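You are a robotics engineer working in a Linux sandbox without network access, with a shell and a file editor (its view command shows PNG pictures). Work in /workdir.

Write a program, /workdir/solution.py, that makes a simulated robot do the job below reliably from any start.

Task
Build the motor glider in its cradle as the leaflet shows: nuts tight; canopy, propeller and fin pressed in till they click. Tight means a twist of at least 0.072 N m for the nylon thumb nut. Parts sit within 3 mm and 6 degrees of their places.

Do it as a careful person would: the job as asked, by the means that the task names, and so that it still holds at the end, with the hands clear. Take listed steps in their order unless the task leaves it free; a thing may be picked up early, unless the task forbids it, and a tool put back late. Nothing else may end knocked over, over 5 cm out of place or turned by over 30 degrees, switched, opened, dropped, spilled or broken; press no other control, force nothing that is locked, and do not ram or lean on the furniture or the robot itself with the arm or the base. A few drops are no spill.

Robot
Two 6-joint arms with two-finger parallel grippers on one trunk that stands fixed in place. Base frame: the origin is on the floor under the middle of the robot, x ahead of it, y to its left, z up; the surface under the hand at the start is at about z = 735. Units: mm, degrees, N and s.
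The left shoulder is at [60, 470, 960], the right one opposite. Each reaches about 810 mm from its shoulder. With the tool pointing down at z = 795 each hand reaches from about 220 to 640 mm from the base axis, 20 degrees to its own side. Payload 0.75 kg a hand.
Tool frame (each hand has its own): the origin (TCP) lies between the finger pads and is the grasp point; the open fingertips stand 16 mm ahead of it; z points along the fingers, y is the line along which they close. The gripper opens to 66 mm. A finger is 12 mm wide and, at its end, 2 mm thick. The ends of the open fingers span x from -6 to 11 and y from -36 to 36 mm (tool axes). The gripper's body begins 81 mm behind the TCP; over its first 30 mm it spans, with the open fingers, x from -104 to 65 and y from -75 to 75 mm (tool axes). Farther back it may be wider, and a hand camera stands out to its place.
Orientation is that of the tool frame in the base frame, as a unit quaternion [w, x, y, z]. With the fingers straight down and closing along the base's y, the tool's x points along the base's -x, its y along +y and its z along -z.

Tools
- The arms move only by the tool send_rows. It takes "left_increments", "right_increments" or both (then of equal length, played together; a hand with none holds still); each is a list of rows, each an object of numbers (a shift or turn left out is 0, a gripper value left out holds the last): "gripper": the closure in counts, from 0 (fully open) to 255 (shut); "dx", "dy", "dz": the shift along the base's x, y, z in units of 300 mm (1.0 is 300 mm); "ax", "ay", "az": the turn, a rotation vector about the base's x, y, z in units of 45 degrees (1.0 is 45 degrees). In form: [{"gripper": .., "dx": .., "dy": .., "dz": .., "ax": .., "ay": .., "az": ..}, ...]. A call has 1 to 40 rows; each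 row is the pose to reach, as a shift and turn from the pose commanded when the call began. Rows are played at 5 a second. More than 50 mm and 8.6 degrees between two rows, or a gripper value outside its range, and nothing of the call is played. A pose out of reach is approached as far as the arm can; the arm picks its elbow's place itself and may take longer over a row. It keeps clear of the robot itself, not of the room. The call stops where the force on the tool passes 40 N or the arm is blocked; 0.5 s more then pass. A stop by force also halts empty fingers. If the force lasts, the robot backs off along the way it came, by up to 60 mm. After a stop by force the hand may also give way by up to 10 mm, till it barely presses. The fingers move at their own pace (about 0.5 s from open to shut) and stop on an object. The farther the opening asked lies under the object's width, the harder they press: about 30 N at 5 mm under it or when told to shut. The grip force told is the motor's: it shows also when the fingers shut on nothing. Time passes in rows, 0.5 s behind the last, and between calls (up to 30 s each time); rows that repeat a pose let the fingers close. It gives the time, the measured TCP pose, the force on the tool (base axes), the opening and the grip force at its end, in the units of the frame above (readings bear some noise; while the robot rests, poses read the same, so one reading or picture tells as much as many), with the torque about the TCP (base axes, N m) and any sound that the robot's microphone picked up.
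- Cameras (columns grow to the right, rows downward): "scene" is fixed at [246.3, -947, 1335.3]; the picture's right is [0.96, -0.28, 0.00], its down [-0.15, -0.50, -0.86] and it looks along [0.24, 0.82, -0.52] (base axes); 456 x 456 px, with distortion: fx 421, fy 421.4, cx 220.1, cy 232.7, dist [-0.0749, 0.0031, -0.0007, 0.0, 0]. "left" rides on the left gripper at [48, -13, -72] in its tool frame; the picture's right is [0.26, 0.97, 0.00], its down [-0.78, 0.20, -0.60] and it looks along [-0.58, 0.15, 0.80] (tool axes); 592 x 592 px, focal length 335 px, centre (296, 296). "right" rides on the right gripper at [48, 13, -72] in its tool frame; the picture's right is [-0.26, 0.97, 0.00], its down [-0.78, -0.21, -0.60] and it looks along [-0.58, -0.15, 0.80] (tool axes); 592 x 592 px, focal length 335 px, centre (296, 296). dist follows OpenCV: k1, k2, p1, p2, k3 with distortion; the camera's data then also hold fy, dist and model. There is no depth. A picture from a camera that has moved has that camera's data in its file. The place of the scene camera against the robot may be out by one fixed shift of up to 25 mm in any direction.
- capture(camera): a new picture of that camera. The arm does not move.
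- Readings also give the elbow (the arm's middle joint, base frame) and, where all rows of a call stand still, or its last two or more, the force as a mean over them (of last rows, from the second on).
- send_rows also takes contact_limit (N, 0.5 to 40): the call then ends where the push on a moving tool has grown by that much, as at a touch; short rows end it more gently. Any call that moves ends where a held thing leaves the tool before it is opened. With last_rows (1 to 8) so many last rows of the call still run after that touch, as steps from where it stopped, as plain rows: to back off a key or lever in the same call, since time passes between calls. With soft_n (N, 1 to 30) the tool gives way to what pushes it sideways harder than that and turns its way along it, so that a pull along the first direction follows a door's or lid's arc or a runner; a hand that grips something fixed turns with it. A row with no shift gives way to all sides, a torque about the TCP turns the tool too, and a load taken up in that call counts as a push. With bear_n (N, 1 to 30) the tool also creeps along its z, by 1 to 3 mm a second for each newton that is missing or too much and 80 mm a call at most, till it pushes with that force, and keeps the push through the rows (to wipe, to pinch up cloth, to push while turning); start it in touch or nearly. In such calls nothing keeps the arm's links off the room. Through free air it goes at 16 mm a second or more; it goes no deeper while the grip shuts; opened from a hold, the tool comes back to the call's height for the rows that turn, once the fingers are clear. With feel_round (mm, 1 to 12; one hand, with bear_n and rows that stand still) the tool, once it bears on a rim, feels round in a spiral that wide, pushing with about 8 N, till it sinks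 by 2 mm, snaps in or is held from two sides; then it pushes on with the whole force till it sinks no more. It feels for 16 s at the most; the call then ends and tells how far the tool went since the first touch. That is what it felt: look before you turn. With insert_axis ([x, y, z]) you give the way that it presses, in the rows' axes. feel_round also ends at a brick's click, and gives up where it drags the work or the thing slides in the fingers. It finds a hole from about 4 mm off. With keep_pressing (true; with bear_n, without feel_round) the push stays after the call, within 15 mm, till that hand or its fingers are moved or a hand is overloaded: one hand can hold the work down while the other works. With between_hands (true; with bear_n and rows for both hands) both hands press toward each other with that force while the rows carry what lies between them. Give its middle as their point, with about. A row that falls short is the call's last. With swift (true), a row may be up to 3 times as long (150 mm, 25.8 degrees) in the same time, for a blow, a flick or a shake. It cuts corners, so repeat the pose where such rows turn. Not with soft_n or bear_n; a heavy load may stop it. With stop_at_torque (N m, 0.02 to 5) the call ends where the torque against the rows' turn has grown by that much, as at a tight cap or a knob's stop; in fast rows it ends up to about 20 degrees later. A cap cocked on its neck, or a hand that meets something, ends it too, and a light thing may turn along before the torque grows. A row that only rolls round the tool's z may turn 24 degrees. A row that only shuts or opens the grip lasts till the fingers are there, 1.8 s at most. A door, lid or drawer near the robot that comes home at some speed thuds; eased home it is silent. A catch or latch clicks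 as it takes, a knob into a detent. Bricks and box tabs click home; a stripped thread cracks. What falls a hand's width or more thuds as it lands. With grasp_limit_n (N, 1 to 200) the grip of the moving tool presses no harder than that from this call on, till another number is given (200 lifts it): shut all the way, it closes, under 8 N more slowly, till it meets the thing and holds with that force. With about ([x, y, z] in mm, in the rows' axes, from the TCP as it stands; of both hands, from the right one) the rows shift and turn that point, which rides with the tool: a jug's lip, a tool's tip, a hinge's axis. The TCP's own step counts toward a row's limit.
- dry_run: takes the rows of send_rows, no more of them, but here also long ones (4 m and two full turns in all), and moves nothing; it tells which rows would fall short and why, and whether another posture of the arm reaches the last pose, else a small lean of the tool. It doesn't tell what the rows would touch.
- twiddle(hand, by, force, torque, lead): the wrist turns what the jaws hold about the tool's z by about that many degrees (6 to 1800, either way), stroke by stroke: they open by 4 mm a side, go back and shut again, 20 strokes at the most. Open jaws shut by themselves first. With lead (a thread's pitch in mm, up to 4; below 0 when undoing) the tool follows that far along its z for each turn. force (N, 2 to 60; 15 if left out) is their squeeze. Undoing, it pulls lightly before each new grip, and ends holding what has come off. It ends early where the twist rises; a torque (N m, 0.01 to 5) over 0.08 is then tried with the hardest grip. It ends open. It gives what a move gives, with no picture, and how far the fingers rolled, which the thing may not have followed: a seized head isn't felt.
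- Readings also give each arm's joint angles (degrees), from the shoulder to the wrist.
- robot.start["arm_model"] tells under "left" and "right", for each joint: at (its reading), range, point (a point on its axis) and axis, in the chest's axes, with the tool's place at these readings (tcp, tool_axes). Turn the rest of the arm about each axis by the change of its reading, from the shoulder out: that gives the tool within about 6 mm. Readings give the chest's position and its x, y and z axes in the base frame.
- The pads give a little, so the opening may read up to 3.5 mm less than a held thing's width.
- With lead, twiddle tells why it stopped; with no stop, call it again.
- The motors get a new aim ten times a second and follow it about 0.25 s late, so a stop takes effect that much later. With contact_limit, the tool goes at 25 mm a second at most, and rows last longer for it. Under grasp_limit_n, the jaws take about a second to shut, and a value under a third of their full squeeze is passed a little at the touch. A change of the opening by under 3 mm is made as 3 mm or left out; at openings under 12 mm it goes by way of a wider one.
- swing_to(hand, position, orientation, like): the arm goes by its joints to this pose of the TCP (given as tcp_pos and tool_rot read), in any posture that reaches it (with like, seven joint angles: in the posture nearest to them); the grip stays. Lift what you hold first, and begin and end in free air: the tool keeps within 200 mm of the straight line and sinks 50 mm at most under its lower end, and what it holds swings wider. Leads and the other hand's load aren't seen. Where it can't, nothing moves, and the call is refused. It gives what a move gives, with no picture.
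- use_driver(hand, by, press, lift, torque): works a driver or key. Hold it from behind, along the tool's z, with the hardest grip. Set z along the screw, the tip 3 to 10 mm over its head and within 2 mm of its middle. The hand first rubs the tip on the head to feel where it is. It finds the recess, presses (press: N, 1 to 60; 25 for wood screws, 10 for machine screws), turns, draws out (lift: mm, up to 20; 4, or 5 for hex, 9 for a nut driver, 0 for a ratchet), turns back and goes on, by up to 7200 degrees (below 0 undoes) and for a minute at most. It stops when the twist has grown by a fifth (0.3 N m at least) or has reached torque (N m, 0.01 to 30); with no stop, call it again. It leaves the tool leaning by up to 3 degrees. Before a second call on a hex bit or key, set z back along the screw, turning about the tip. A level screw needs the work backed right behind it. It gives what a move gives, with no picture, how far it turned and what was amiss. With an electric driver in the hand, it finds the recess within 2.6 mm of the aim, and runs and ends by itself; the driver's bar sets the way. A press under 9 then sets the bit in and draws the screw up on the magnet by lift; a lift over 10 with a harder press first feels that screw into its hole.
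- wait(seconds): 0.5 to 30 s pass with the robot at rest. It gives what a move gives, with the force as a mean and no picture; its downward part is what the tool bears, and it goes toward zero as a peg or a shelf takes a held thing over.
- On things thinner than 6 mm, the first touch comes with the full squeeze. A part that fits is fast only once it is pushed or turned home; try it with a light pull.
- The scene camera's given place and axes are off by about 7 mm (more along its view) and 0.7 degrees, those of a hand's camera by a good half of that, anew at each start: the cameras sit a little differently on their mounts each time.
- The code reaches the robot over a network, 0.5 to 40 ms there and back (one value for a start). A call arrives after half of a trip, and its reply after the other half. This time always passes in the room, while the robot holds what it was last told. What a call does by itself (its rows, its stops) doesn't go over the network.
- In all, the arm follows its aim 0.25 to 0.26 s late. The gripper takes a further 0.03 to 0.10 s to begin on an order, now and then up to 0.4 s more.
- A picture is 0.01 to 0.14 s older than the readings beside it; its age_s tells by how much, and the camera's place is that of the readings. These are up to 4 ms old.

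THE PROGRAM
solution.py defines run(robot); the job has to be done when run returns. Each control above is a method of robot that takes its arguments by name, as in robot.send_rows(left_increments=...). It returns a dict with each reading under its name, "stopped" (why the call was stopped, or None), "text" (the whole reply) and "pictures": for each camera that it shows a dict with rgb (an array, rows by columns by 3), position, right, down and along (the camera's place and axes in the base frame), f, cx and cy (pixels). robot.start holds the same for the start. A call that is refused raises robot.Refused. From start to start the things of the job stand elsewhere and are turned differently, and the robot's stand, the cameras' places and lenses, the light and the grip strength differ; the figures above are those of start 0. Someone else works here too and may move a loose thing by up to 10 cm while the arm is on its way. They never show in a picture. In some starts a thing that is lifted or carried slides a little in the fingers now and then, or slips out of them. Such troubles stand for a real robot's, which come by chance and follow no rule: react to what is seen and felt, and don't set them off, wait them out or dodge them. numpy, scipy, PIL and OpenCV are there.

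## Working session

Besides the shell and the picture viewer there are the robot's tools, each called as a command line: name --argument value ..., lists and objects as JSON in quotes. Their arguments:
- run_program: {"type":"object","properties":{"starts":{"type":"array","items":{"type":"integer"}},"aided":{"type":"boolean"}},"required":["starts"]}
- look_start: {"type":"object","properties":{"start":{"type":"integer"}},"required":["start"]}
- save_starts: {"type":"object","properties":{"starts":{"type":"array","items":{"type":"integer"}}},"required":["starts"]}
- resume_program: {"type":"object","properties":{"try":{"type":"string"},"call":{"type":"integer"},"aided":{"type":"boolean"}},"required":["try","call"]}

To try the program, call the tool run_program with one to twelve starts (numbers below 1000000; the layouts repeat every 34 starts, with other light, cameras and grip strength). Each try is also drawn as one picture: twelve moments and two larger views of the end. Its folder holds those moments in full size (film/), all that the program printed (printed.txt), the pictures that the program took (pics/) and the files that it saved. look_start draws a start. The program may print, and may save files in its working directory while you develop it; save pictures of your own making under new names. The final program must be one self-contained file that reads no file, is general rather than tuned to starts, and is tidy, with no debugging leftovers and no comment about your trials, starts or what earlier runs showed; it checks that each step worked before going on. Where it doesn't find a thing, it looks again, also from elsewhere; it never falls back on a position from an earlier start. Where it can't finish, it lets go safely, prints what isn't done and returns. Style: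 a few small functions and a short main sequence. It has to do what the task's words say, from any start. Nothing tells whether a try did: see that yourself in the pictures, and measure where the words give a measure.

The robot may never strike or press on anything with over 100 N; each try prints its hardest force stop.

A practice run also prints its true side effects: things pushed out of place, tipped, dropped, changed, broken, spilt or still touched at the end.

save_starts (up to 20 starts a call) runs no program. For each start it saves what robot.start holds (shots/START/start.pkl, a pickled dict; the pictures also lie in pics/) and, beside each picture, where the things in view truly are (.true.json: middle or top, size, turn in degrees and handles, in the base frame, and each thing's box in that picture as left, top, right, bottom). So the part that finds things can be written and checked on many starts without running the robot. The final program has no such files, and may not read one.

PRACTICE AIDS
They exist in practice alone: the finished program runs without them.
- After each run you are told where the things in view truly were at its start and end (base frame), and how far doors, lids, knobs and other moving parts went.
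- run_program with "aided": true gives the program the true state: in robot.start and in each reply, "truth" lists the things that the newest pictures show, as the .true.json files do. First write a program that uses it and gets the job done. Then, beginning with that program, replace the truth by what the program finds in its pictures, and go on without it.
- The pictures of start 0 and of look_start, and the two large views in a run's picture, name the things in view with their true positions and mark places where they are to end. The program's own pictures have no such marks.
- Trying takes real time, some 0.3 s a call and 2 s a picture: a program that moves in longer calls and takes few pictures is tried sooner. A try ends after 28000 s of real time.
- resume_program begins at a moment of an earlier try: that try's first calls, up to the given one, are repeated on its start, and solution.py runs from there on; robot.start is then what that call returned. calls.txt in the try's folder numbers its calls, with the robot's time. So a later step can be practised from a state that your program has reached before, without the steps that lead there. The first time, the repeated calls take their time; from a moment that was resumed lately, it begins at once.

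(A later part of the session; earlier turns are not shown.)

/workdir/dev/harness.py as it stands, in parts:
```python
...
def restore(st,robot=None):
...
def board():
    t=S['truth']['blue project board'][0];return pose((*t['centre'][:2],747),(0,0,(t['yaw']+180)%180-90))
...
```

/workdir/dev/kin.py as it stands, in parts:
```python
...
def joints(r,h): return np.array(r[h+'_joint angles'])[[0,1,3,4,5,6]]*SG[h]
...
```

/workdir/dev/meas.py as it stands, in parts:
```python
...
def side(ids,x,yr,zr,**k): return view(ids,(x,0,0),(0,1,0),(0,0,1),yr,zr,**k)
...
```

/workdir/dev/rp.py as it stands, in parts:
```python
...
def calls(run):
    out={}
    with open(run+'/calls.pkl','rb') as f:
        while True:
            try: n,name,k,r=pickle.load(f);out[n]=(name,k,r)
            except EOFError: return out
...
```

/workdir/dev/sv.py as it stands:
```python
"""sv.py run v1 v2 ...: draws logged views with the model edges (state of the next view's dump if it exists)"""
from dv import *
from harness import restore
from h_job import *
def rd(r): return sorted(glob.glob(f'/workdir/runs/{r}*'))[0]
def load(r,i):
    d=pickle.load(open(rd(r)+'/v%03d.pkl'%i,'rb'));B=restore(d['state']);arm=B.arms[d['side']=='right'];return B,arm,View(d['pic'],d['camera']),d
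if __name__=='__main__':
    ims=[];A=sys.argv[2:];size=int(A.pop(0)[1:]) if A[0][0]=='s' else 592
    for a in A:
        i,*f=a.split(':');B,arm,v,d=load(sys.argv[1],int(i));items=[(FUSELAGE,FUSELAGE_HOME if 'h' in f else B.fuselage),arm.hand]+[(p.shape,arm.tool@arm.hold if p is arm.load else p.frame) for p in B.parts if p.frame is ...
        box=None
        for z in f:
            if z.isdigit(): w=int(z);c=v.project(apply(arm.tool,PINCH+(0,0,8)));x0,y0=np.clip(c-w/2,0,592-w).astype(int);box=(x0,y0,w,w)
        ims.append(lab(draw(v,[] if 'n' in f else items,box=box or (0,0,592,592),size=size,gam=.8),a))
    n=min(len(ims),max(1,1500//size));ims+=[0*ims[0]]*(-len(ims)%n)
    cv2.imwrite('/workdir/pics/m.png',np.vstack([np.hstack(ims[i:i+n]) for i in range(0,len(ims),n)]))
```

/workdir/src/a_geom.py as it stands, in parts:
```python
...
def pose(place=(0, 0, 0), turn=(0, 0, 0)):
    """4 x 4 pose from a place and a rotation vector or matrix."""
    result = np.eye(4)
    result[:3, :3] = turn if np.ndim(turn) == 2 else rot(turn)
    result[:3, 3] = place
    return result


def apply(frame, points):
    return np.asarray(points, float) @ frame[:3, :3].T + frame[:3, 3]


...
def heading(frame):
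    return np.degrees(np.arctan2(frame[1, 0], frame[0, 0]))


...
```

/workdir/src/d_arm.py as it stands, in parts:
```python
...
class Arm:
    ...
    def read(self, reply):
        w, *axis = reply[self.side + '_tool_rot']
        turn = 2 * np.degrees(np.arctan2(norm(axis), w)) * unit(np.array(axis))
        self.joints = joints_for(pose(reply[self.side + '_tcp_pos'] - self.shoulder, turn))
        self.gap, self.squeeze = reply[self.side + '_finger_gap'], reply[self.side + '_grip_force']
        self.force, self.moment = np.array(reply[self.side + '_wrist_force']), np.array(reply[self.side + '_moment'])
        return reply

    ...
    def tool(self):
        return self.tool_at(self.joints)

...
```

View /workdir/pics/m.png

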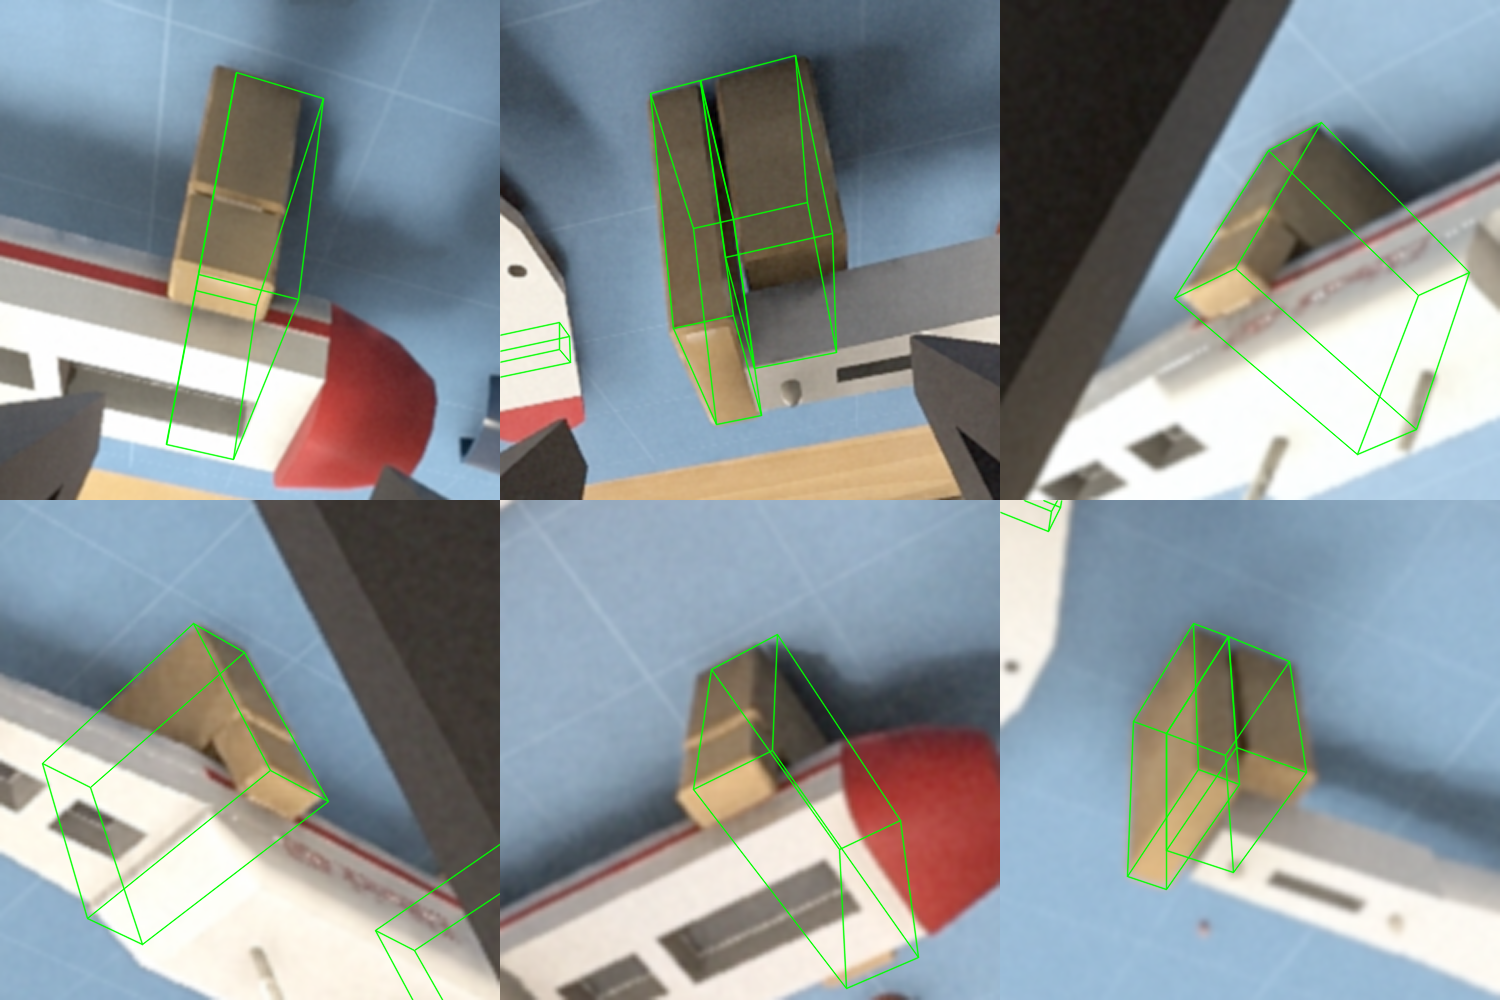

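```bash
cd /workdir; grep -E "look|fingers" runs/041_start18/log.txt | head -20 | cut -c1-150; for k in 22 25 29; do echo == $k; W=170 dev/lg 041_start$k 200 | grep -v survey | sed -n '/cp_found\|CHECKPOINT found/,$p' | head -60; done
```

```text
0 0s v-1 fingers 231 233 [-1.82 -6.64 3.27 0.17 -0.36 0.02]
0 0s v-1 look l new [18.64 75.75 4.29 -0.15 1.32 -2.8 ] res [ 0.24 0.79 0.08 -0.1 0.03 -0.02]
0 0s v0 fingers 222 233 [-1.89 2.06 2.54 0.2 -0.24 0.04]
0 0s v0 look r no grid
3 7s v1 fingers 233 233 [ 0.01 -0.01 -0.03 0.05 -0. 0.01]
3 7s v1 look l new [-0.94 0.49 -4.3 0.02 0.05 -0.16] res [ 0.03 -0.01 -0.01 0. 0.01 -0. ]
5 10s v2 fingers 215 222 [-0.03 -0.03 0.1 -0.05 -0.05 0.03]
5 10s v2 look l new [-0.81 0.32 -0.67 -0.06 -0.21 0.04] res [-0.1 0.04 -0.03 -0.01 -0.02 0. ]
7 12s v3 fingers 233 233 [ 0.02 0.04 -0.06 0.02 0.04 -0.02]
7 12s v3 look l new [ 0.08 -0.68 -0.93 0.09 0.04 0.05] res [ 0.04 -0.15 0. 0.03 0.01 0.01]
9 15s v4 fingers 227 233 [ 0.01 0.03 0.07 -0.04 0.03 0.04]
9 15s v4 look r new [13.61 19.83 -0.98 1.72 1.25 -3.01] res [ 0.03 -0.02 0.01 0. 0.01 -0. ]
11 18s v5 fingers 194 219 [ 0.05 0.03 -0.05 0.11 -0.07 -0.05]
11 18s v5 look r new [-0.08 -0.57 0.51 0.33 -0.02 -0.16] res [-0.01 -0.21 -0.01 0.04 -0. -0. ]
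13 21s v6 fingers 233 233 [-0.05 -0.04 0.06 -0.03 0.04 0.06]
13 21s v6 look r new [-0.65 0.74 -0.14 -0. -0.05 -0.1 ] res [-0.18 0.11 -0.03 -0.02 -0.04 -0. ]
15 24s v7 look l new [ 1.81 0.75 -0.06 0.09 -0.06 -0.07] res [ 0.05 0.04 0.05 -0.01 0.02 -0.01]
25 57s v8 look r no grid
== 22
123 v33 CHECKPOINT found 123
123 v33 PLAN tailplane right 2 True 0.00 0.00 [ 15. -176. 64.]
125 v34 measure tailplane 297 297 [ 5.64 0.84 0.28 -0.01 0.12 0.04]
126 v34 rehearsed [-0.47 0.51 2.82 -0.14 -0.37 0.06]
127 v34 rehearsed [-0.62 0.47 -0.71 -0.07 0.19 -0.29]
128 v35 measure tailplane 354 354 [ 0.13 -0.06 -0.02 0.11 0.05 -0.04]
129 v35 arrived [ 0.55 0.22 1.37 0.28 -0.21 0.04] [-1.5 -1.8 1.1]
131 v35 gripped 34.50 30.80 59.30 [ 1.65 -0.09 1.2 ] [-1.3 0.5 2. ]
132 v36 load tailplane [(304, 304)] [-0.3 -0.27 -0.99 -0.2 0.36 -0.23]
136 v37 load tailplane [(255, 303)] [-0.12 -0.01 0.1 -0.05 0.08 0.04]
136 v37 glider 42 139 [-0.98 2.19 -0.04 -0.01 0.04 0.41]
136 v37 offset 39.63 [ 5.32 48.97 0. ] [ 0.22 -0.74 0.02]
137 v37 rehearsed [-0.09 1.21 8.26 0.55 -0.67 -1.08]
138 v37 rehearsed [-0.81 -1.07 -0.85 0.04 -0.08 0.03]
139 v38 load tailplane [(302, 304)] [ 0.1 0.01 -0.04 0.03 -0.01 -0.04]
139 v38 glider 0 50 [0. 0. 0. 0. 0. 0.]
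139 v38 offset 10.41 [-0.46 -0.82 0. ] [-0.01 -0.02 0.21]
139 v38 CHECKPOINT over6 139
140 v38 peck 7.32 [ 3.96 -0.66 0. ] [-1.8 -3.4 7.9]
141 v38 peck 2.04 [-4.57 0.74 0. ] [-3.8 -2.5 3.3]
142 v38 peck 2.26 [-0.91 0.07 0. ] [-2.4 -2.7 4.7]
143 v39 load tailplane [(294, 304)] [ 0.04 0.01 -0.11 0.04 0.07 0.01]
143 v39 glider 30 38 [-0.04 0.01 -0.14 0.01 0. -0. ]
143 v39 offset 0.33 [-1.08 0.05 0. ] [-0.27 -0.15 -0.49]
144 v39 push 2 -1.43 [-0.59 0.3 0. ] [-2.3 -0.9 4.5]
148 v40 glider 44 59 [ 0.66 -0.4 0.04 0. -0.06 -0.05]
148 v40 seated tailplane [(288, 339), (288, 339)] [ 0.21 -3.4 -0.02 0.04 0.16 0.42]
148 v40 TROUBLE the tailplane is not in its seat
== 25
119 v33 CHECKPOINT found 119
119 v33 PLAN tailplane right 2 True 0.00 0.00 [ 15. -176. 64.]
121 v34 measure tailplane 289 289 [ 5.2 0.62 0.03 0.01 0.03 -0.08]
122 v34 rehearsed [-2.2 1.46 7.64 0.32 -0.45 0.01]
123 v34 rehearsed [-0.68 -0.17 0.03 0.18 0.01 0.13]
124 v35 measure tailplane 349 349 [ 0.01 -0.04 -0. 0.05 0. -0. ]
125 v35 arrived [-1.23 0.47 -0.06 0.09 0.22 -0.07] [-1.3 -1.5 0.7]
127 v35 gripped 34.60 30.80 59.30 [-0.07 0.51 -0.87] [-1.7 -0.7 4.7]
128 v36 load tailplane [(305, 305)] [-0.57 -0.23 -0.66 -0.37 0.28 0.04]
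132 v37 load tailplane [(242, 305)] [-0.26 -0. 0.12 0.04 0.11 0.04]
132 v37 glider 38 124 [-0. 2.29 0.02 -0. 0. 0.24]
132 v37 offset 40.89 [ 2.61 43.61 0. ] [-0.48 -0.39 0.08]
133 v37 rehearsed [ 1.66 2.35 6.04 0.66 -0.59 -0.04]
134 v37 rehearsed [-0.71 0.74 0.13 0.05 0.06 -0.16]
135 v38 load tailplane [(303, 305)] [ 0.21 -0. -0.02 -0.01 -0.11 -0.04]
135 v38 glider 1 51 [ 0.33 -0.01 0.03 0. -0.05 -0.02]
135 v38 offset 10.95 [-0.89 0.75 0. ] [-0.01 -0.16 -0.16]
135 v38 CHECKPOINT over6 135
136 v38 peck 7.07 [2.62 0.52 0. ] [-0.9 -1.4 8.4]
137 v38 peck 1.47 [-2.16 -2.29 0. ] [-2. -2.5 3.5]
138 v38 peck 2.26 [-0.98 -0.59 0. ] [-3.6 -1.6 6.4]
139 v39 load tailplane [(296, 306)] [ 0.06 0.01 -0.16 -0.03 0.06 0.01]
139 v39 glider 39 39 [-0.27 0.05 -1.13 0.09 0.02 -0.03]
139 v39 offset 1.60 [-0.95 -0.58 0. ] [0.07 0.18 0.27]
140 v39 peck 2.27 [-0.63 0.43 0. ] [-2.8 -1.6 4.8]
141 v40 load tailplane [(293, 306)] [-0. 0. 0.01 -0.04 0. 0. ]
141 v40 glider 39 41 [-0.49 0.24 -2.03 -0.02 0.06 0.01]
141 v40 offset 1.30 [-0.35 0.12 0. ] [ 0.15 -0.14 -0.15]
142 v40 push 2 -0.71 [0.12 0.32 0. ] [-1.6 -1.9 6. ]
146 v41 glider 35 42 [-1.59 0.8 -0.12 -0. 0.1 0.03]
146 v41 seated tailplane [(69, 341), (66, 316)] [-0.19 -0.07 0.51 -0.54 0.16 -0.95]
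146 v41 TROUBLE the tailplane is not in its seat
== 29
87 v26 CHECKPOINT found 87
87 v26 PLAN servo right 49 True 5.00 5.00 [ 15. -39. 54.]
89 v27 measure servo 44 56 [ 1.08 -0.38 0. 0.02 0.03 0.58]
90 v27 rehearsed [-1.32 -0.58 2.41 0.08 -0.24 0.02]
91 v27 rehearsed [ 0.27 -0.1 0.71 0.07 -0.24 0.02]
92 v28 measure servo 58 68 [ 0.02 -0.02 0.01 0.03 0.06 -0.5 ]
93 v28 arrived [-1.88 -1.32 -1.55 -0.43 0.03 0.03] [0.6 0.3 0.3]
94 v28 arrived [ 1.06 0.86 1.29 0.19 0.1 -0.23] [-0.8 0.6 0.9]
96 v28 gripped 20.80 33.00 22 [-1.25 0.83 0.99] [-0.8 -0.5 -0.2]
97 v29 load servo [(62, 70)] [ 0.12 -0.23 -0.58 -0.26 0.16 -0.19]
100 v30 load servo [(47, 70), (40, 58)] [-0.06 0.04 -0.18 -0.1 -0.71 0.02]
100 v30 glider 101 101 [ 1. 2.03 -0.15 0.03 -0.26 0.46]
100 v30 offset 32.84 [ 0.37 -4.35 0. ] [-0.51 3.2 -0.92]
101 v30 rehearsed [-1.04 4.81 6.75 0.51 -0.39 -0.02]
102 v30 rehearsed [-0.74 0.7 -0.56 -0.09 -0.1 0.04]
103 v31 load servo [(39, 69), (38, 58)] [ -2.36 -0.08 3.51 -0.6 -10.16 -0.27]
103 v31 glider 107 107 [ 0.99 2.09 -0.1 0.03 0.03 0.43]
103 v31 offset 12.70 [-5.36 0.5 0. ] [-0.75 9.73 0.44]
103 v31 CHECKPOINT over2 103
104 v31 peck 2.77 [-0.5 -2.24 0. ] [-0.8 0.1 2.9]
105 v32 load servo [(26, 49), (27, 45)] [ 0.06 0.1 0.81 -0.68 11.43 -0.53]
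105 v32 glider 166 166 [ 1.06 2.02 -0.75 -0.05 -0.07 0.52]
105 v32 offset 5.94 [ 3.52 -2.59 0. ] [ -0.84 -11.17 -0.14]
106 v32 push 2 2.39 [ 3.41 -1.37 0. ] [-1.5 -1.9 7.1]
110 v33 glider 81 95 [ 0.88 1.86 -0.11 0.03 -0.16 0.51]
110 v33 seated servo [(6, 45), (10, 47)] [ 2.39 -1. 1.84 0.17 -1.47 -1.7 ]
110 v33 TROUBLE the servo is not in its seat
```

```bash
cd /workdir/dev; python sv.py 041_start22 s500 37:n 38:n 39:n 40:n:300 40:300 40:n; cp ../pics/m.png ../pics/m1.png;  python sv.py 041_start25 s500 38:n 39:n 40:n 41:n:300 41:300 41:n
```

```text
(no output)
```

View /workdir/pics/m1.png

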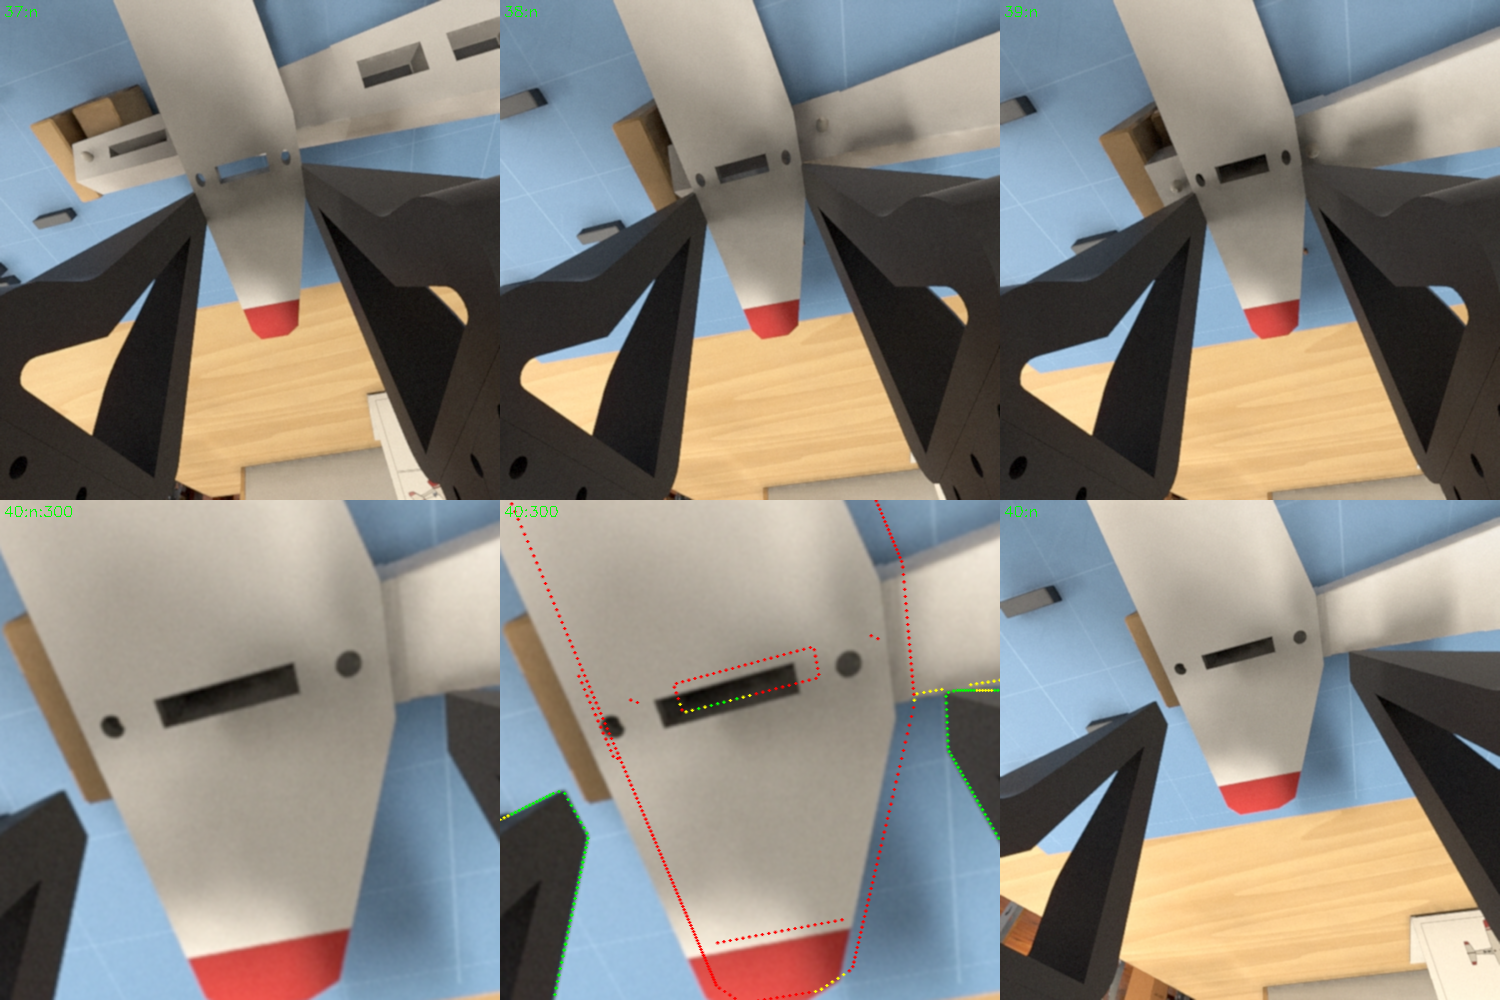

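View /workdir/pics/m.png

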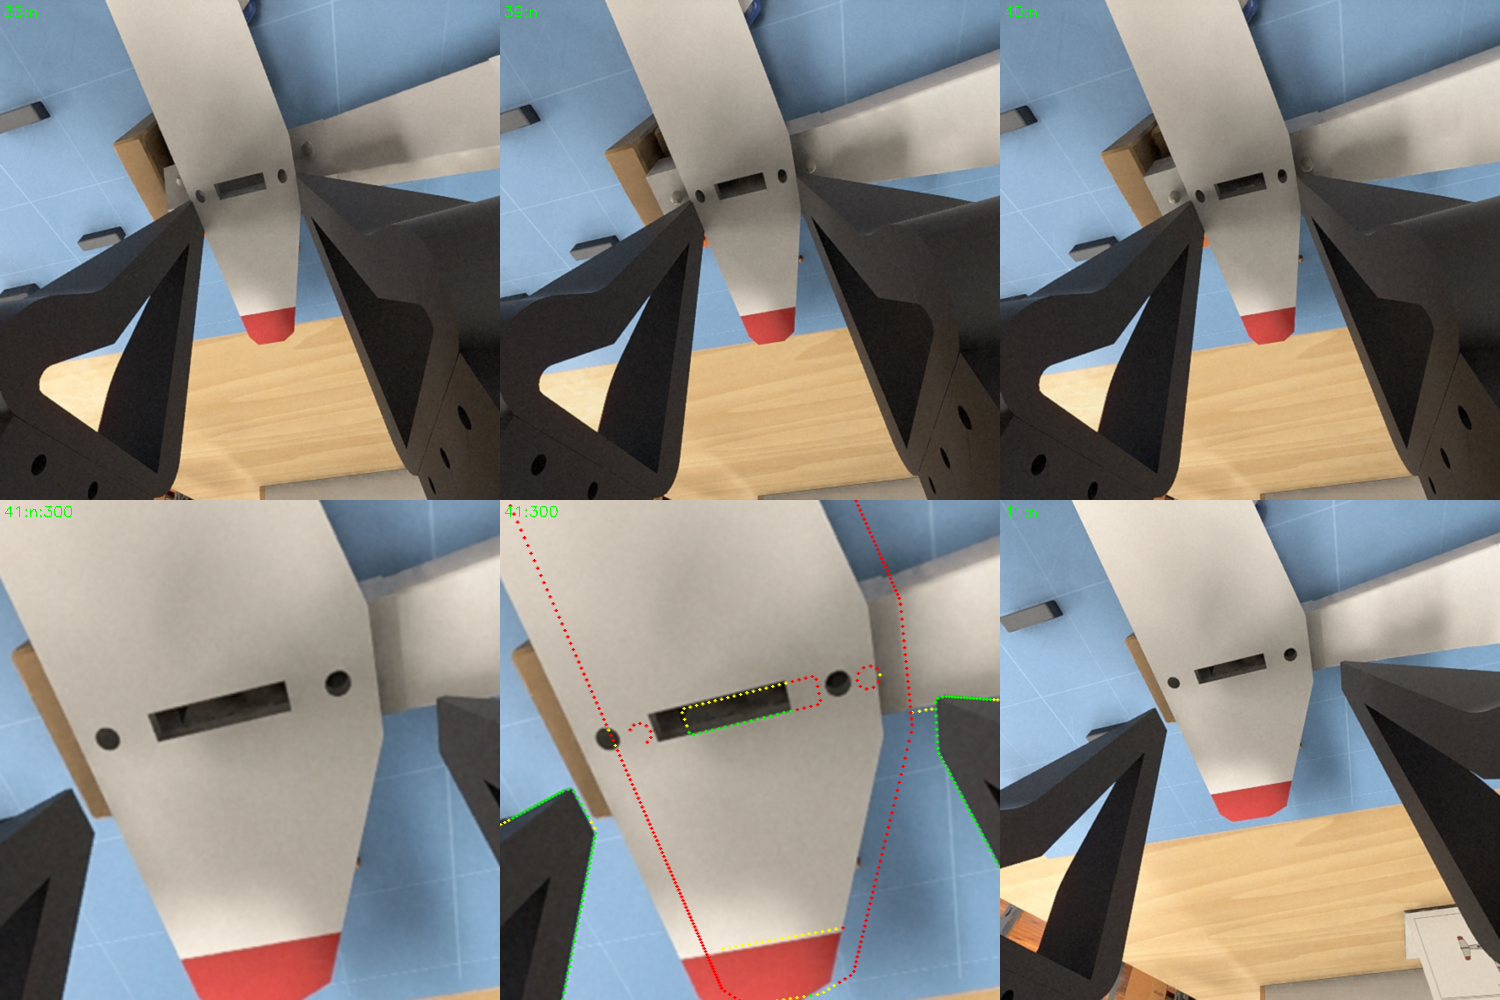

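```bash
cd /workdir/dev; cat > t9.py <<'E'
from sv import *
for r,vs in (('041_start22',range(34,41)),('041_start25',range(34,42))):
    for i in vs:
        B,arm,v,d=load(r,i);t=d['truth']['glider tailplane'][0];p=B.parts[6];fr=arm.tool@arm.hold if arm.load else p.frame
        est=apply(arm.board,apply(fr,(0,.55,2.5)));print(r,i,t['centre'],t['yaw'],t['tilt'],t['size'],'truth-est',(t['centre']-est)@arm.board[:3,:3],arm.gap,heading(arm.board@fr)-90)
E
python t9.py; ls /workdir/runs | grep -E "03[5-9]|040"; grep -h -E "tailpl|TRUTH" /workdir/runs/03[67]*/log.txt | grep -E "seated|gripped" | head -20
```

```text
041_start22 34 [451.0, -217.0, 759.0] -98.0 0 [59.0, 172.0, 5.0] truth-est [ 4.57 -6.06 -0.05] 65.7 -97.86460029976
041_start22 35 [451.0, -217.0, 759.0] -98.0 0 [59.0, 172.0, 5.0] truth-est [-0.86 -7.05 -0.09] 65.7 -97.80601574365951
041_start22 36 [451.0, -218.0, 759.0] -98.0 0 [59.0, 172.0, 5.0] truth-est [-0.82 -7.86  0.21] 34.5 -97.80890598824257
041_start22 37 [469.0, -61.0, 852.0] -98.0 1 [59.0, 172.0, 5.0] truth-est [ 0.63 -7.56 -0.17] 34.5 -97.76618748393587
041_start22 38 [456.0, -109.0, 823.0] -98.0 1 [59.0, 172.0, 5.0] truth-est [-0.07 -6.98 -0.08] 34.5 -97.66629318805867
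041_start22 39 [455.0, -108.0, 813.0] -99.0 1 [59.0, 172.0, 5.0] truth-est [-0.42 -7.    0.31] 34.5 -98.31933957319936
041_start22 40 [456.0, -112.0, 814.0] -98.0 0 [59.0, 172.0, 5.0] truth-est [  0.56 -11.11   3.34] 65.7 -97.7718992278405
041_start25 34 [447.0, -262.0, 759.0] -98.0 0 [59.0, 172.0, 5.0] truth-est [ 1.63  2.88 -2.51] 65.7 -98.53294092479777
041_start25 35 [447.0, -262.0, 759.0] -98.0 0 [59.0, 172.0, 5.0] truth-est [-3.47  2.19 -2.51] 65.7 -98.60755922619774
041_start25 36 [447.0, -263.0, 760.0] -98.0 0 [59.0, 172.0, 5.0] truth-est [-3.28  1.02 -1.46] 34.6 -98.54971416869179
041_start25 37 [461.0, -111.0, 854.0] -98.0 1 [59.0, 172.0, 5.0] truth-est [-4.28  1.64 -2.48] 34.6 -98.41976268707586
041_start25 38 [452.0, -153.0, 824.0] -98.0 0 [59.0, 172.0, 5.0] truth-est [-3.93  1.62 -2.43] 34.6 -98.735396874749
041_start25 39 [451.0, -154.0, 813.0] -98.0 0 [59.0, 172.0, 5.0] truth-est [-4.33  1.8  -2.75] 34.6 -98.28379845548743
041_start25 40 [452.0, -153.0, 812.0] -98.0 0 [59.0, 172.0, 5.0] truth-est [-3.78  2.03 -2.7 ] 34.6 -98.68373506403054
041_start25 41 [450.0, -158.0, 813.0] -99.0 0 [59.0, 172.0, 5.0] truth-est [-5.67 -3.53  0.61] 65.3 -98.67781078509158
035_start12
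036_start0
036_start1
036_start11
036_start2
036_start25
036_start7
037_start11
037_start12
037_start3
038_start11
038_start12
038_start27
038_start3
038_start6
038_start7
039_start6
040_start6
```

```bash
cd /workdir/dev; cat > cl.py <<'E'
"""cl.py run first last: the pinch point after each call, in the board frame (calibration of the nearest view)"""
from sv import *
r,a,b=sys.argv[1],int(sys.argv[2]),int(sys.argv[3]);f=open(rd(r)+'/calls.pkl','rb');C=[]
try:
    while 1: C.append(pickle.load(f))
except EOFError: pass
V=[pickle.load(open(p,'rb')) for p in sorted(glob.glob(rd(r)+'/v*.pkl'))];B=restore(min(V,key=lambda d:abs(d['n']-a))['state'])
for n,name,k,rep in C:
    if a<=n<=b:
        for arm in B.arms:
            rows=k.get(arm.side+'_increments')
            if rows:
                arm.read(rep);print(n,arm.side[0],len(rows),'cmd',np.array([rows[-1][q] for q in('dx','dy','dz')])*300,'pinch',apply(arm.tool,PINCH),'gap',arm.gap,arm.squeeze,'F',arm.force,'j',arm.joints.round(1),rep.get('heard') or '',rep['stopped'] or '')
E
python cl.py 041_start22 138 148; python cl.py 041_start25 138 146; cat > t9.py <<'E'
from sv import *
for r in sorted(glob.glob('/workdir/runs/041*')):
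    last={}
    for p in sorted(glob.glob(r+'/v*.pkl')):
        d=pickle.load(open(p,'rb'));T=d['truth']
        if 'blue project board' not in T: continue
        b=T['blue project board'][0];F=inv(pose((*b['centre'][:2],747),(0,0,(b['yaw']+180)%180-90)))
        for n,l in T.items():
            if any(s in n for s in('glider','batt')):
                c=apply(F,l[0]['centre']);key=(b['centre'],b['yaw'])
                if n in last and last[n][1]==key and norm(c-last[n][0])>18 and c[2]<45 and last[n][0][2]<45: print(r[-8:],p[-8:],d['n'],n,last[n][0],c,l[0]['tilt'])
                last[n]=c,key
E
python t9.py
```

```text
138 r 13 cmd [ 0.09 -1.04 -8.31] pinch [  23.93 -176.52   75.87] gap 34.5 31.8 F [-0.9 -1.7  2.2] j [42.4 47.2 58.8 -3.9 75.4 47.6]  
140 r 12 cmd [  0.52   0.68 -12.42] pinch [  28.34 -176.5    70.84] gap 34.5 31.2 F [-1.8 -3.4  7.9] j [42.1 47.6 59.1 -3.8 74.1 48. ]  
141 r 10 cmd [-2.14  0.99 -0.1 ] pinch [  19.84 -174.88   65.37] gap 34.5 30.8 F [-3.8 -2.5  3.3] j [42.8 48.4 58.5 -3.6 75.4 47.4]  
142 r 13 cmd [ 2.41 -1.08  0.17] pinch [  23.48 -175.73   65.73] gap 34.5 31.4 F [-2.4 -2.7  4.7] j [42.6 48.  59.3 -4.  74.2 48.5]  
144 r 3 cmd [ 0.18 -0.99 -3.36] pinch [  23.96 -175.39   63.93] gap 34.5 31.3 F [-2.3 -0.9  4.5] j [42.4 48.2 59.3 -3.6 73.9 47.6]  
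145 r 1 cmd [0.32 1.19 1.46] pinch [  24.07 -175.38   63.53] gap 34.5 30.7 F [-2.7 -2.8  4.1] j [42.4 48.3 59.3 -3.6 73.9 47.6]  
146 r 1 cmd [0. 0. 0.] pinch [  24.15 -172.7    64.26] gap 65.4 0.0 F [-0.6  0.6  2.7] j [42.6 48.4 58.8 -3.6 73.8 47.8]  
147 r 6 cmd [ 0.24 -0.15 35.02] pinch [  24.48 -176.88   85.45] gap 65.7 0.1 F [0.5 1.6 0.4] j [42.3 47.5 56.4 -3.7 78.5 47.2]  
138 r 13 cmd [1.25 1.   0.18] pinch [  21.13 -176.27   64.07] gap 34.6 31.5 F [-3.6 -1.6  6.4] j [37.4 40.  74.4  1.1 66.4 48. ]  
140 r 12 cmd [ 0.56  0.23 -1.3 ] pinch [  21.46 -175.3    62.77] gap 34.6 31.7 F [-2.8 -1.6  4.8] j [37.6 40.2 74.3  0.9 66.2 48.6]  
142 r 3 cmd [-0.55 -0.83 -3.89] pinch [  21.93 -175.09   60.77] gap 34.6 31.7 F [-1.6 -1.9  6. ] j [37.5 40.4 74.3  1.  65.9 48.5]  
143 r 1 cmd [1.05 0.93 1.89] pinch [  22.11 -174.97   60.47] gap 34.6 31.4 F [-3.1 -1.1  5.8] j [37.5 40.5 74.2  1.  65.9 48.5]  
144 r 1 cmd [0. 0. 0.] pinch [  23.17 -171.95   62.86] gap 65.7 0.0 F [-2.3 -0.3  7.7] j [37.6 40.4 73.8  1.1 65.8 48.5]  
145 r 6 cmd [-0.04  0.11 34.95] pinch [  20.76 -176.26   81.41] gap 65.3 0.1 F [ 2.5  1.9 -1.2] j [37.6 39.  72.6  0.8 69.9 48.4]  
_start29 v020.pkl 74 glider receiver [101.21 172.48  10.  ] [ 71.99 160.41  10.  ] 0
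```

```bash
cd /workdir/dev; for r in ../runs/036* ../runs/037*; do echo == $r; grep -v ' look . new' $r/log.txt | grep -E -A14 "PLAN tailplane" | cut -c1-140 | grep -E "gripped|peck|seated" ; grep -E "seated tail|TRUTH" $r/log.txt | cut -c1-400 | grep -o -E "seated tail.*|\('tail[^)]*\)|\('fuse[^)]*\)"; done 2>/dev/null | head -60; cat > t9.py <<'E'
from sv import *
for p in sorted(glob.glob(rd('041_start22')+'/v*.pkl')):
    d=pickle.load(open(p,'rb'));T=d['truth']
    if 'glider fin' in T: print(d['n'],T['glider fin'][0]['centre'],T['glider fin'][0]['tilt'],end='; ')
E
python t9.py; W=120 ./lg 041_start22 | grep -E "stroke|post|board"
```

```text
== ../runs/036_start0
22 36s v9 gripped 46.20 58.00 [ 2.22 -0.74 0.84 -0.05 -0.35 0.15] [-2.5 -0.1 1. ]
== ../runs/036_start1
21 34s v9 gripped 42.20 58.00 [-0.38 -0.96 -0.61 -0.1 0.12 0.26] [-1.6 0.2 1.9]
== ../runs/036_start11
21 33s v9 gripped 41.70 58.00 [ 0.43 -0.54 -0.83 -0.12 0.01 0.03] [-3. -0.8 1.3]
== ../runs/036_start2
== ../runs/036_start25
23 40s v9 gripped 42.60 58.00 [ 1.43 -0.91 -0.66 -0.08 -0.08 -0.09] [-0.7 -0.7 0.4]
== ../runs/036_start7
== ../runs/037_start11
== ../runs/037_start12
== ../runs/037_start3
0 [655.0, -308.0, 789.0] 0; 0 [655.0, -308.0, 789.0] 0; 3 [655.0, -308.0, 789.0] 0; 5 [655.0, -308.0, 789.0] 0; 7 [655.0, -308.0, 789.0] 0; 9 [655.0, -308.0, 789.0] 0; 11 [655.0, -308.0, 789.0] 0; 13 [655.0, -308.0, 789.0] 0; 15 [655.0, -308.0, 789.0] 0; 25 [655.0, -308.0, 789.0] 0; 38 [536.0, -409.0, 743.0] 99; 40 [536.0, -409.0, 743.0] 99; 42 [536.0, -409.0, 743.0] 99; 45 [536.0, -409.0, 743.0] 99; 48 [536.0, -409.0, 743.0] 99; 51 [536.0, -409.0, 743.0] 99; 59 [536.0, -408.0, 743.0] 99; 72 [514.0, -417.0, 743.0] 99; 74 [514.0, -417.0, 743.0] 99; 76 [514.0, -417.0, 743.0] 99; 79 [514.0, -417.0, 743.0] 99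; 88 [514.0, -416.0, 742.0] 99; 99 [508.0, -419.0, 742.0] 99; 101 [508.0, -419.0, 742.0] 99; 103 [508.0, -419.0, 742.0] 99; 105 [508.0, -419.0, 742.0] 99; 108 [508.0, -419.0, 742.0] 99; 110 [508.0, -419.0, 742.0] 99; 112 [508.0, -419.0, 742.0] 99; 114 [508.0, -419.0, 742.0] 99; 116 [508.0, -419.0, 742.0] 99; 119 [508.0, -419.0, 742.0] 99; 121 [508.0, -419.0, 742.0] 99; 123 [508.0, -419.0, 742.0] 99; 125 [508.0, -419.0, 742.0] 99; 128 [508.0, -419.0, 742.0] 99; 132 [508.0, -419.0, 742.0] 99; 136 [508.0, -419.0, 742.0] 99; 139 [508.0, -419.0, 742.0] 99; 143 [508.0, -419.0, 742.0] 99; 148 [508.0, -419.0, 742.0] 99; 13 v7 board [([552.78, 77.33, 747.52]), ([555.52, 87.89, 747.72])] [(-0.08330534899963184), (0.3735744811817379)]
22 v8 post 19.80 20 [-1.92 -4.78 -0.09 -0.24 -0.13 -0.68]
31 v9 post 34.80 31 [-0.14 2.39 -0.15 0.03 -0.04 0.21]
32 v9 stroke [-233.95 196.72 274.67 1.11 28.4 -8.93] [-2. -0.9 -1.5]
34 v9 stroke [-88.65 -8.48 0.05 0.36 -0.36 -1.88] [8.1 3.5 0.2]
48 v14 board [([486.72, 68.56, 750.43]), ([487.99, 78.62, 747.44])] [(-6.183800465642898), (-5.529918028865016)]
56 v15 post 19.80 20 [ 0.11 -4.37 1.37 -0.25 -0.14 -0.49]
65 v16 post 34.50 31 [-0.55 1.38 -0.92 0.21 -0.08 0.32]
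66 v16 stroke [-139.58 191.54 272.02 -0.2 28.12 -3.56] [-1.4 -0.2 -1.4]
68 v16 stroke [-22.84 -4.44 0.11 0.2 -0.69 -1.21] [ 5.7 6.2 -0.3]
76 v19 board [([470.62, 65.08, 750.18]), ([471.71, 75.07, 747.27])] [(-7.938236007905301), (-7.395197129555119)]
85 v20 post 19.80 20 [ 0.09 -4.23 0.24 0.19 0.09 -0.33]
92 v21 post 34.80 31 [-0.17 1.29 0.04 0.2 -0.11 -0.06]
93 v21 stroke [-116.97 193.52 274.35 -1.41 27.8 -1.79] [-1.8 1. -0.1]
95 v21 stroke [-7. -1.35 0.15 0.11 -0.42 -0.11] [ 8.1 5.1 -0.3]
123 v33 {'name': 'blue project board', 'centre': [467.0, 68.0, 771.0], 'size': [900.0, 390.0, 72.0], 'yaw': -98.0, 'tilt
```

```bash
cd /workdir/dev; cat > jumps.py <<'E'
from sv import *
for r in sorted(glob.glob('/workdir/runs/'+sys.argv[1])):
    known={};out=[];N=0
    for p in sorted(glob.glob(r+'/v*.pkl')):
        d=pickle.load(open(p,'rb'));T=d.get('truth',{});N=d['n']
        if 'blue project board' not in T: continue
        b=T['blue project board'][0];F=inv(pose((*b['centre'][:2],747),(0,0,(b['yaw']+180)%180-90)))
        busy=[d['state']['parts'][a['load']] for a in d['state']['arms'] if a['load'] is not None]
        for n,l in T.items():
            if any(s in n for s in('glider','batt','servo','nut')):
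                for t in l:
                    c=apply(F,t['centre']);K=known.setdefault(n,[])
                    if any(norm(c-k[0])<22 or norm(np.subtract(t['centre'],k[1]))<5 for k in K): continue
                    if len(K)>=(2 if n[-3:] in('nut','rvo') else 1) and c[2]<45 and not busy: out.append((d['n'],n.split()[-1],[k[0].astype(int).tolist() for k in K],c.astype(int).tolist(),t['tilt']))
                    K.append((c,t['centre']))
    print(r.split('/')[-1],N,out[:3])
E
python jumps.py '041*'; python jumps.py '03[4-8]*' | cut -c1-200; grep -l -i -E "someone|moved" ../runs/*/*.txt | head
```

```text
041_start15 59 []
041_start16 162 [(157, 'nut', [[43, -206, 6], [109, 438, 6], [-51, -387, 58]], [-55, -390, 6], 0)]
041_start18 25 []
041_start19 149 [(102, 'canopy', [[184, 441, 6]], [196, 460, 6], 17)]
041_start20 199 [(117, 'servo', [[-2, -462, 1], [-32, -142, 13]], [106, -461, 1], 0), (117, 'nut', [[90, -468, -5], [77, 302, 6]], [198, -455, -5], 90), (181, 'canopy', [[87, 91, 12], [-54, -388, 57]], [-54, -390, 12], 0)]
041_start22 148 [(38, 'fin', [[100, -388, 42]], [96, -472, -4], 99)]
041_start25 146 []
041_start28 121 [(39, 'nut', [[42, -470, -5], [76, -9, 6]], [168, -454, -5], 90), (79, 'nut', [[42, -470, -5], [76, -9, 6], [168, -454, -5]], [191, -457, -5], 90)]
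041_start29 110 []
041_start30 22 []
041_start5 151 [(102, 'battery', [[-11, 460, 6]], [-2, 480, -2], 0)]
041_start9 139 [(136, 'nut', [[109, 97, 6], [76, -44, 6], [-125, 325, 72]], [-133, 328, 6], 0)]
034_start12 90 []
035_start12 0 []
036_start0 68 []
036_start1 68 []
036_start11 36 []
036_start2 89 []
036_start25 24 []
036_start7 71 []
037_start11 18 []
037_start12 18 []
037_start3 18 []
038_start11 13 []
038_start12 14 []
038_start27 13 []
038_start3 13 []
038_start6 19 []
038_start7 50 []
../runs/018_start0/printed.txt
```

```bash
cd /workdir/dev; grep -i -E "someone|moved" ../runs/018_start0/printed.txt | head -3 | cut -c1-300; python jumps.py '0[12][0-9]*' | cut -c1-220 | grep -v '\[\]'; python jumps.py '03[0-3]*' | cut -c1-220 | grep -v '\[\]'; ls ../runs/041_start22 | grep -v "^v0"; sed -n 24,40p ../runs/041_start22/calls.txt | cut -c1-150; python cl.py 041_start22 23 40
```

```text
Refused: row 1 steps farther than a row can; nothing moved
calls.pkl
calls.txt
cp_found.pkl
cp_over6.pkl
cp_pulled.pkl
cp_seen.pkl
film
film.png
log.txt
pics
printed.txt
solution.py
24 57.3 s send_rows
25 57.3 s capture
26 60.3 s send_rows
27 63.4 s send_rows
28 67.6 s send_rows
29 72.1 s send_rows
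30 77.4 s send_rows
31 78.8 s send_rows
32 85.7 s send_rows
33 86.5 s send_rows
34 88.4 s send_rows
35 89.3 s send_rows
36 91.3 s send_rows
37 94.0 s send_rows
38 94.0 s capture
39 97.2 s send_rows
40 97.2 s capture
23 l 20 cmd [-132.04  201.54  276.21] pinch [-151.64  342.18  315.87] gap 66.0 0.0 F [-0.8 -0.5 -1.2] j [-7.7 -6.7 94.3 -0.2 85.4 -0.2]  
24 r 10 cmd [110.72 165.25 -54.33] pinch [ -12.76 -206.57   84.05] gap 57.0 0.0 F [-1.5 -0.9  0.9] j [ 44.5  41.   76.3 -40.   44.5  63.3]  
26 r 12 cmd [ 14.71   2.86 -20.06] pinch [   2.3  -201.23   66.25] gap 57.0 0.0 F [-2.5 -2.1  0.7] j [ 43.6  45.   72.5 -39.7  43.1  64. ]  
27 r 13 cmd [-0.24 -2.26 -2.23] pinch [   2.22 -204.24   64.73] gap 57.0 0.0 F [-2.3 -2.2  0.4] j [ 43.3  44.7  73.5 -40.   42.2  64.2]  
28 r 18 cmd [ -0.2    0.77 -30.71] pinch [  10.4  -201.01   57.59] gap 56.1 0.1 F [-7.2 -5.3 16.5] j [ 43.2  46.3  72.6 -43.   40.4  67.2]  
29 r 20 cmd [ -7.89  -2.36 -23.39] pinch [  -6.54 -206.62   11.38] gap 57.0 0.1 F [-1.  -1.8  0. ] j [ 43.6  49.9  73.9 -41.7  39.7  67. ]  
30 r 24 cmd [ 8.04  2.94 22.46] pinch [   2.44 -202.77   34.02] gap 57.0 0.1 F [-1.4 -2.2  0.9] j [ 43.5  48.3  73.  -42.3  40.1  66.9]  
31 r 1 cmd [0. 0. 0.] pinch [   1.86 -201.11   33.85] gap 34.8 33.0 F [-1.4 -1.6  2.4] j [ 43.6  48.3  73.  -42.2  40.   67. ]  
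32 l 32 cmd [-99.82  -0.19  -0.46] pinch [-255.33  342.03  317.95] gap 66.0 0.0 F [-2.  -0.9 -1.5] j [-11.4 -26.  111.4   0.4  87.5  -3.6]  
32 r 32 cmd [-97.49   1.03   1.29] pinch [ -86.7  -209.66   33.93] gap 35.4 33.3 F [8.1 3.5 0.2] j [ 50.8  38.   94.2 -54.5  37.1  89. ]  
33 l 1 cmd [0. 0. 0.] pinch [-255.23  342.03  318.15] gap 66.0 0.0 F [-1.1  0.6 -0.5] j [-11.3 -25.9 111.3   0.4  87.5  -3.6]  
34 l 7 cmd [-14.87  -0.17  45.02] pinch [-267.1   343.56  364.13] gap 66.0 0.2 F [ 0.2  1.  -1.4] j [-11.5 -26.8 103.1   0.3  96.5  -4.1]  
35 r 1 cmd [0. 0. 0.] pinch [ -91.56 -206.42   32.46] gap 66.0 0.1 F [-0.1  0.4 -1.7] j [ 51.3  37.9  94.5 -54.4  36.9  88.7]  
36 r 7 cmd [-14.82  -0.68  45.13] pinch [-108.32 -204.34   74.63] gap 66.0 0.0 F [ 1.5  1.  -0.1] j [ 53.1  31.5  96.3 -49.4  40.9  83.7]  
37 l 11 cmd [ -55.37 -139.79 -200.97] pinch [-324.23  209.51  166.52] gap 66.0 0.1 F [ 1.  -2.  -0.2] j [-47.6  -9.1 126.6   1.4  68.9  -4.3]  
39 l 11 cmd [ 9.84 89.04 13.58] pinch [-319.6   290.55  182.16] gap 30.0 0.1 F [-0.4 -0.3  0.6] j [-20.6 -14.4 130.3  -7.7  78.3 -34. ]  
```

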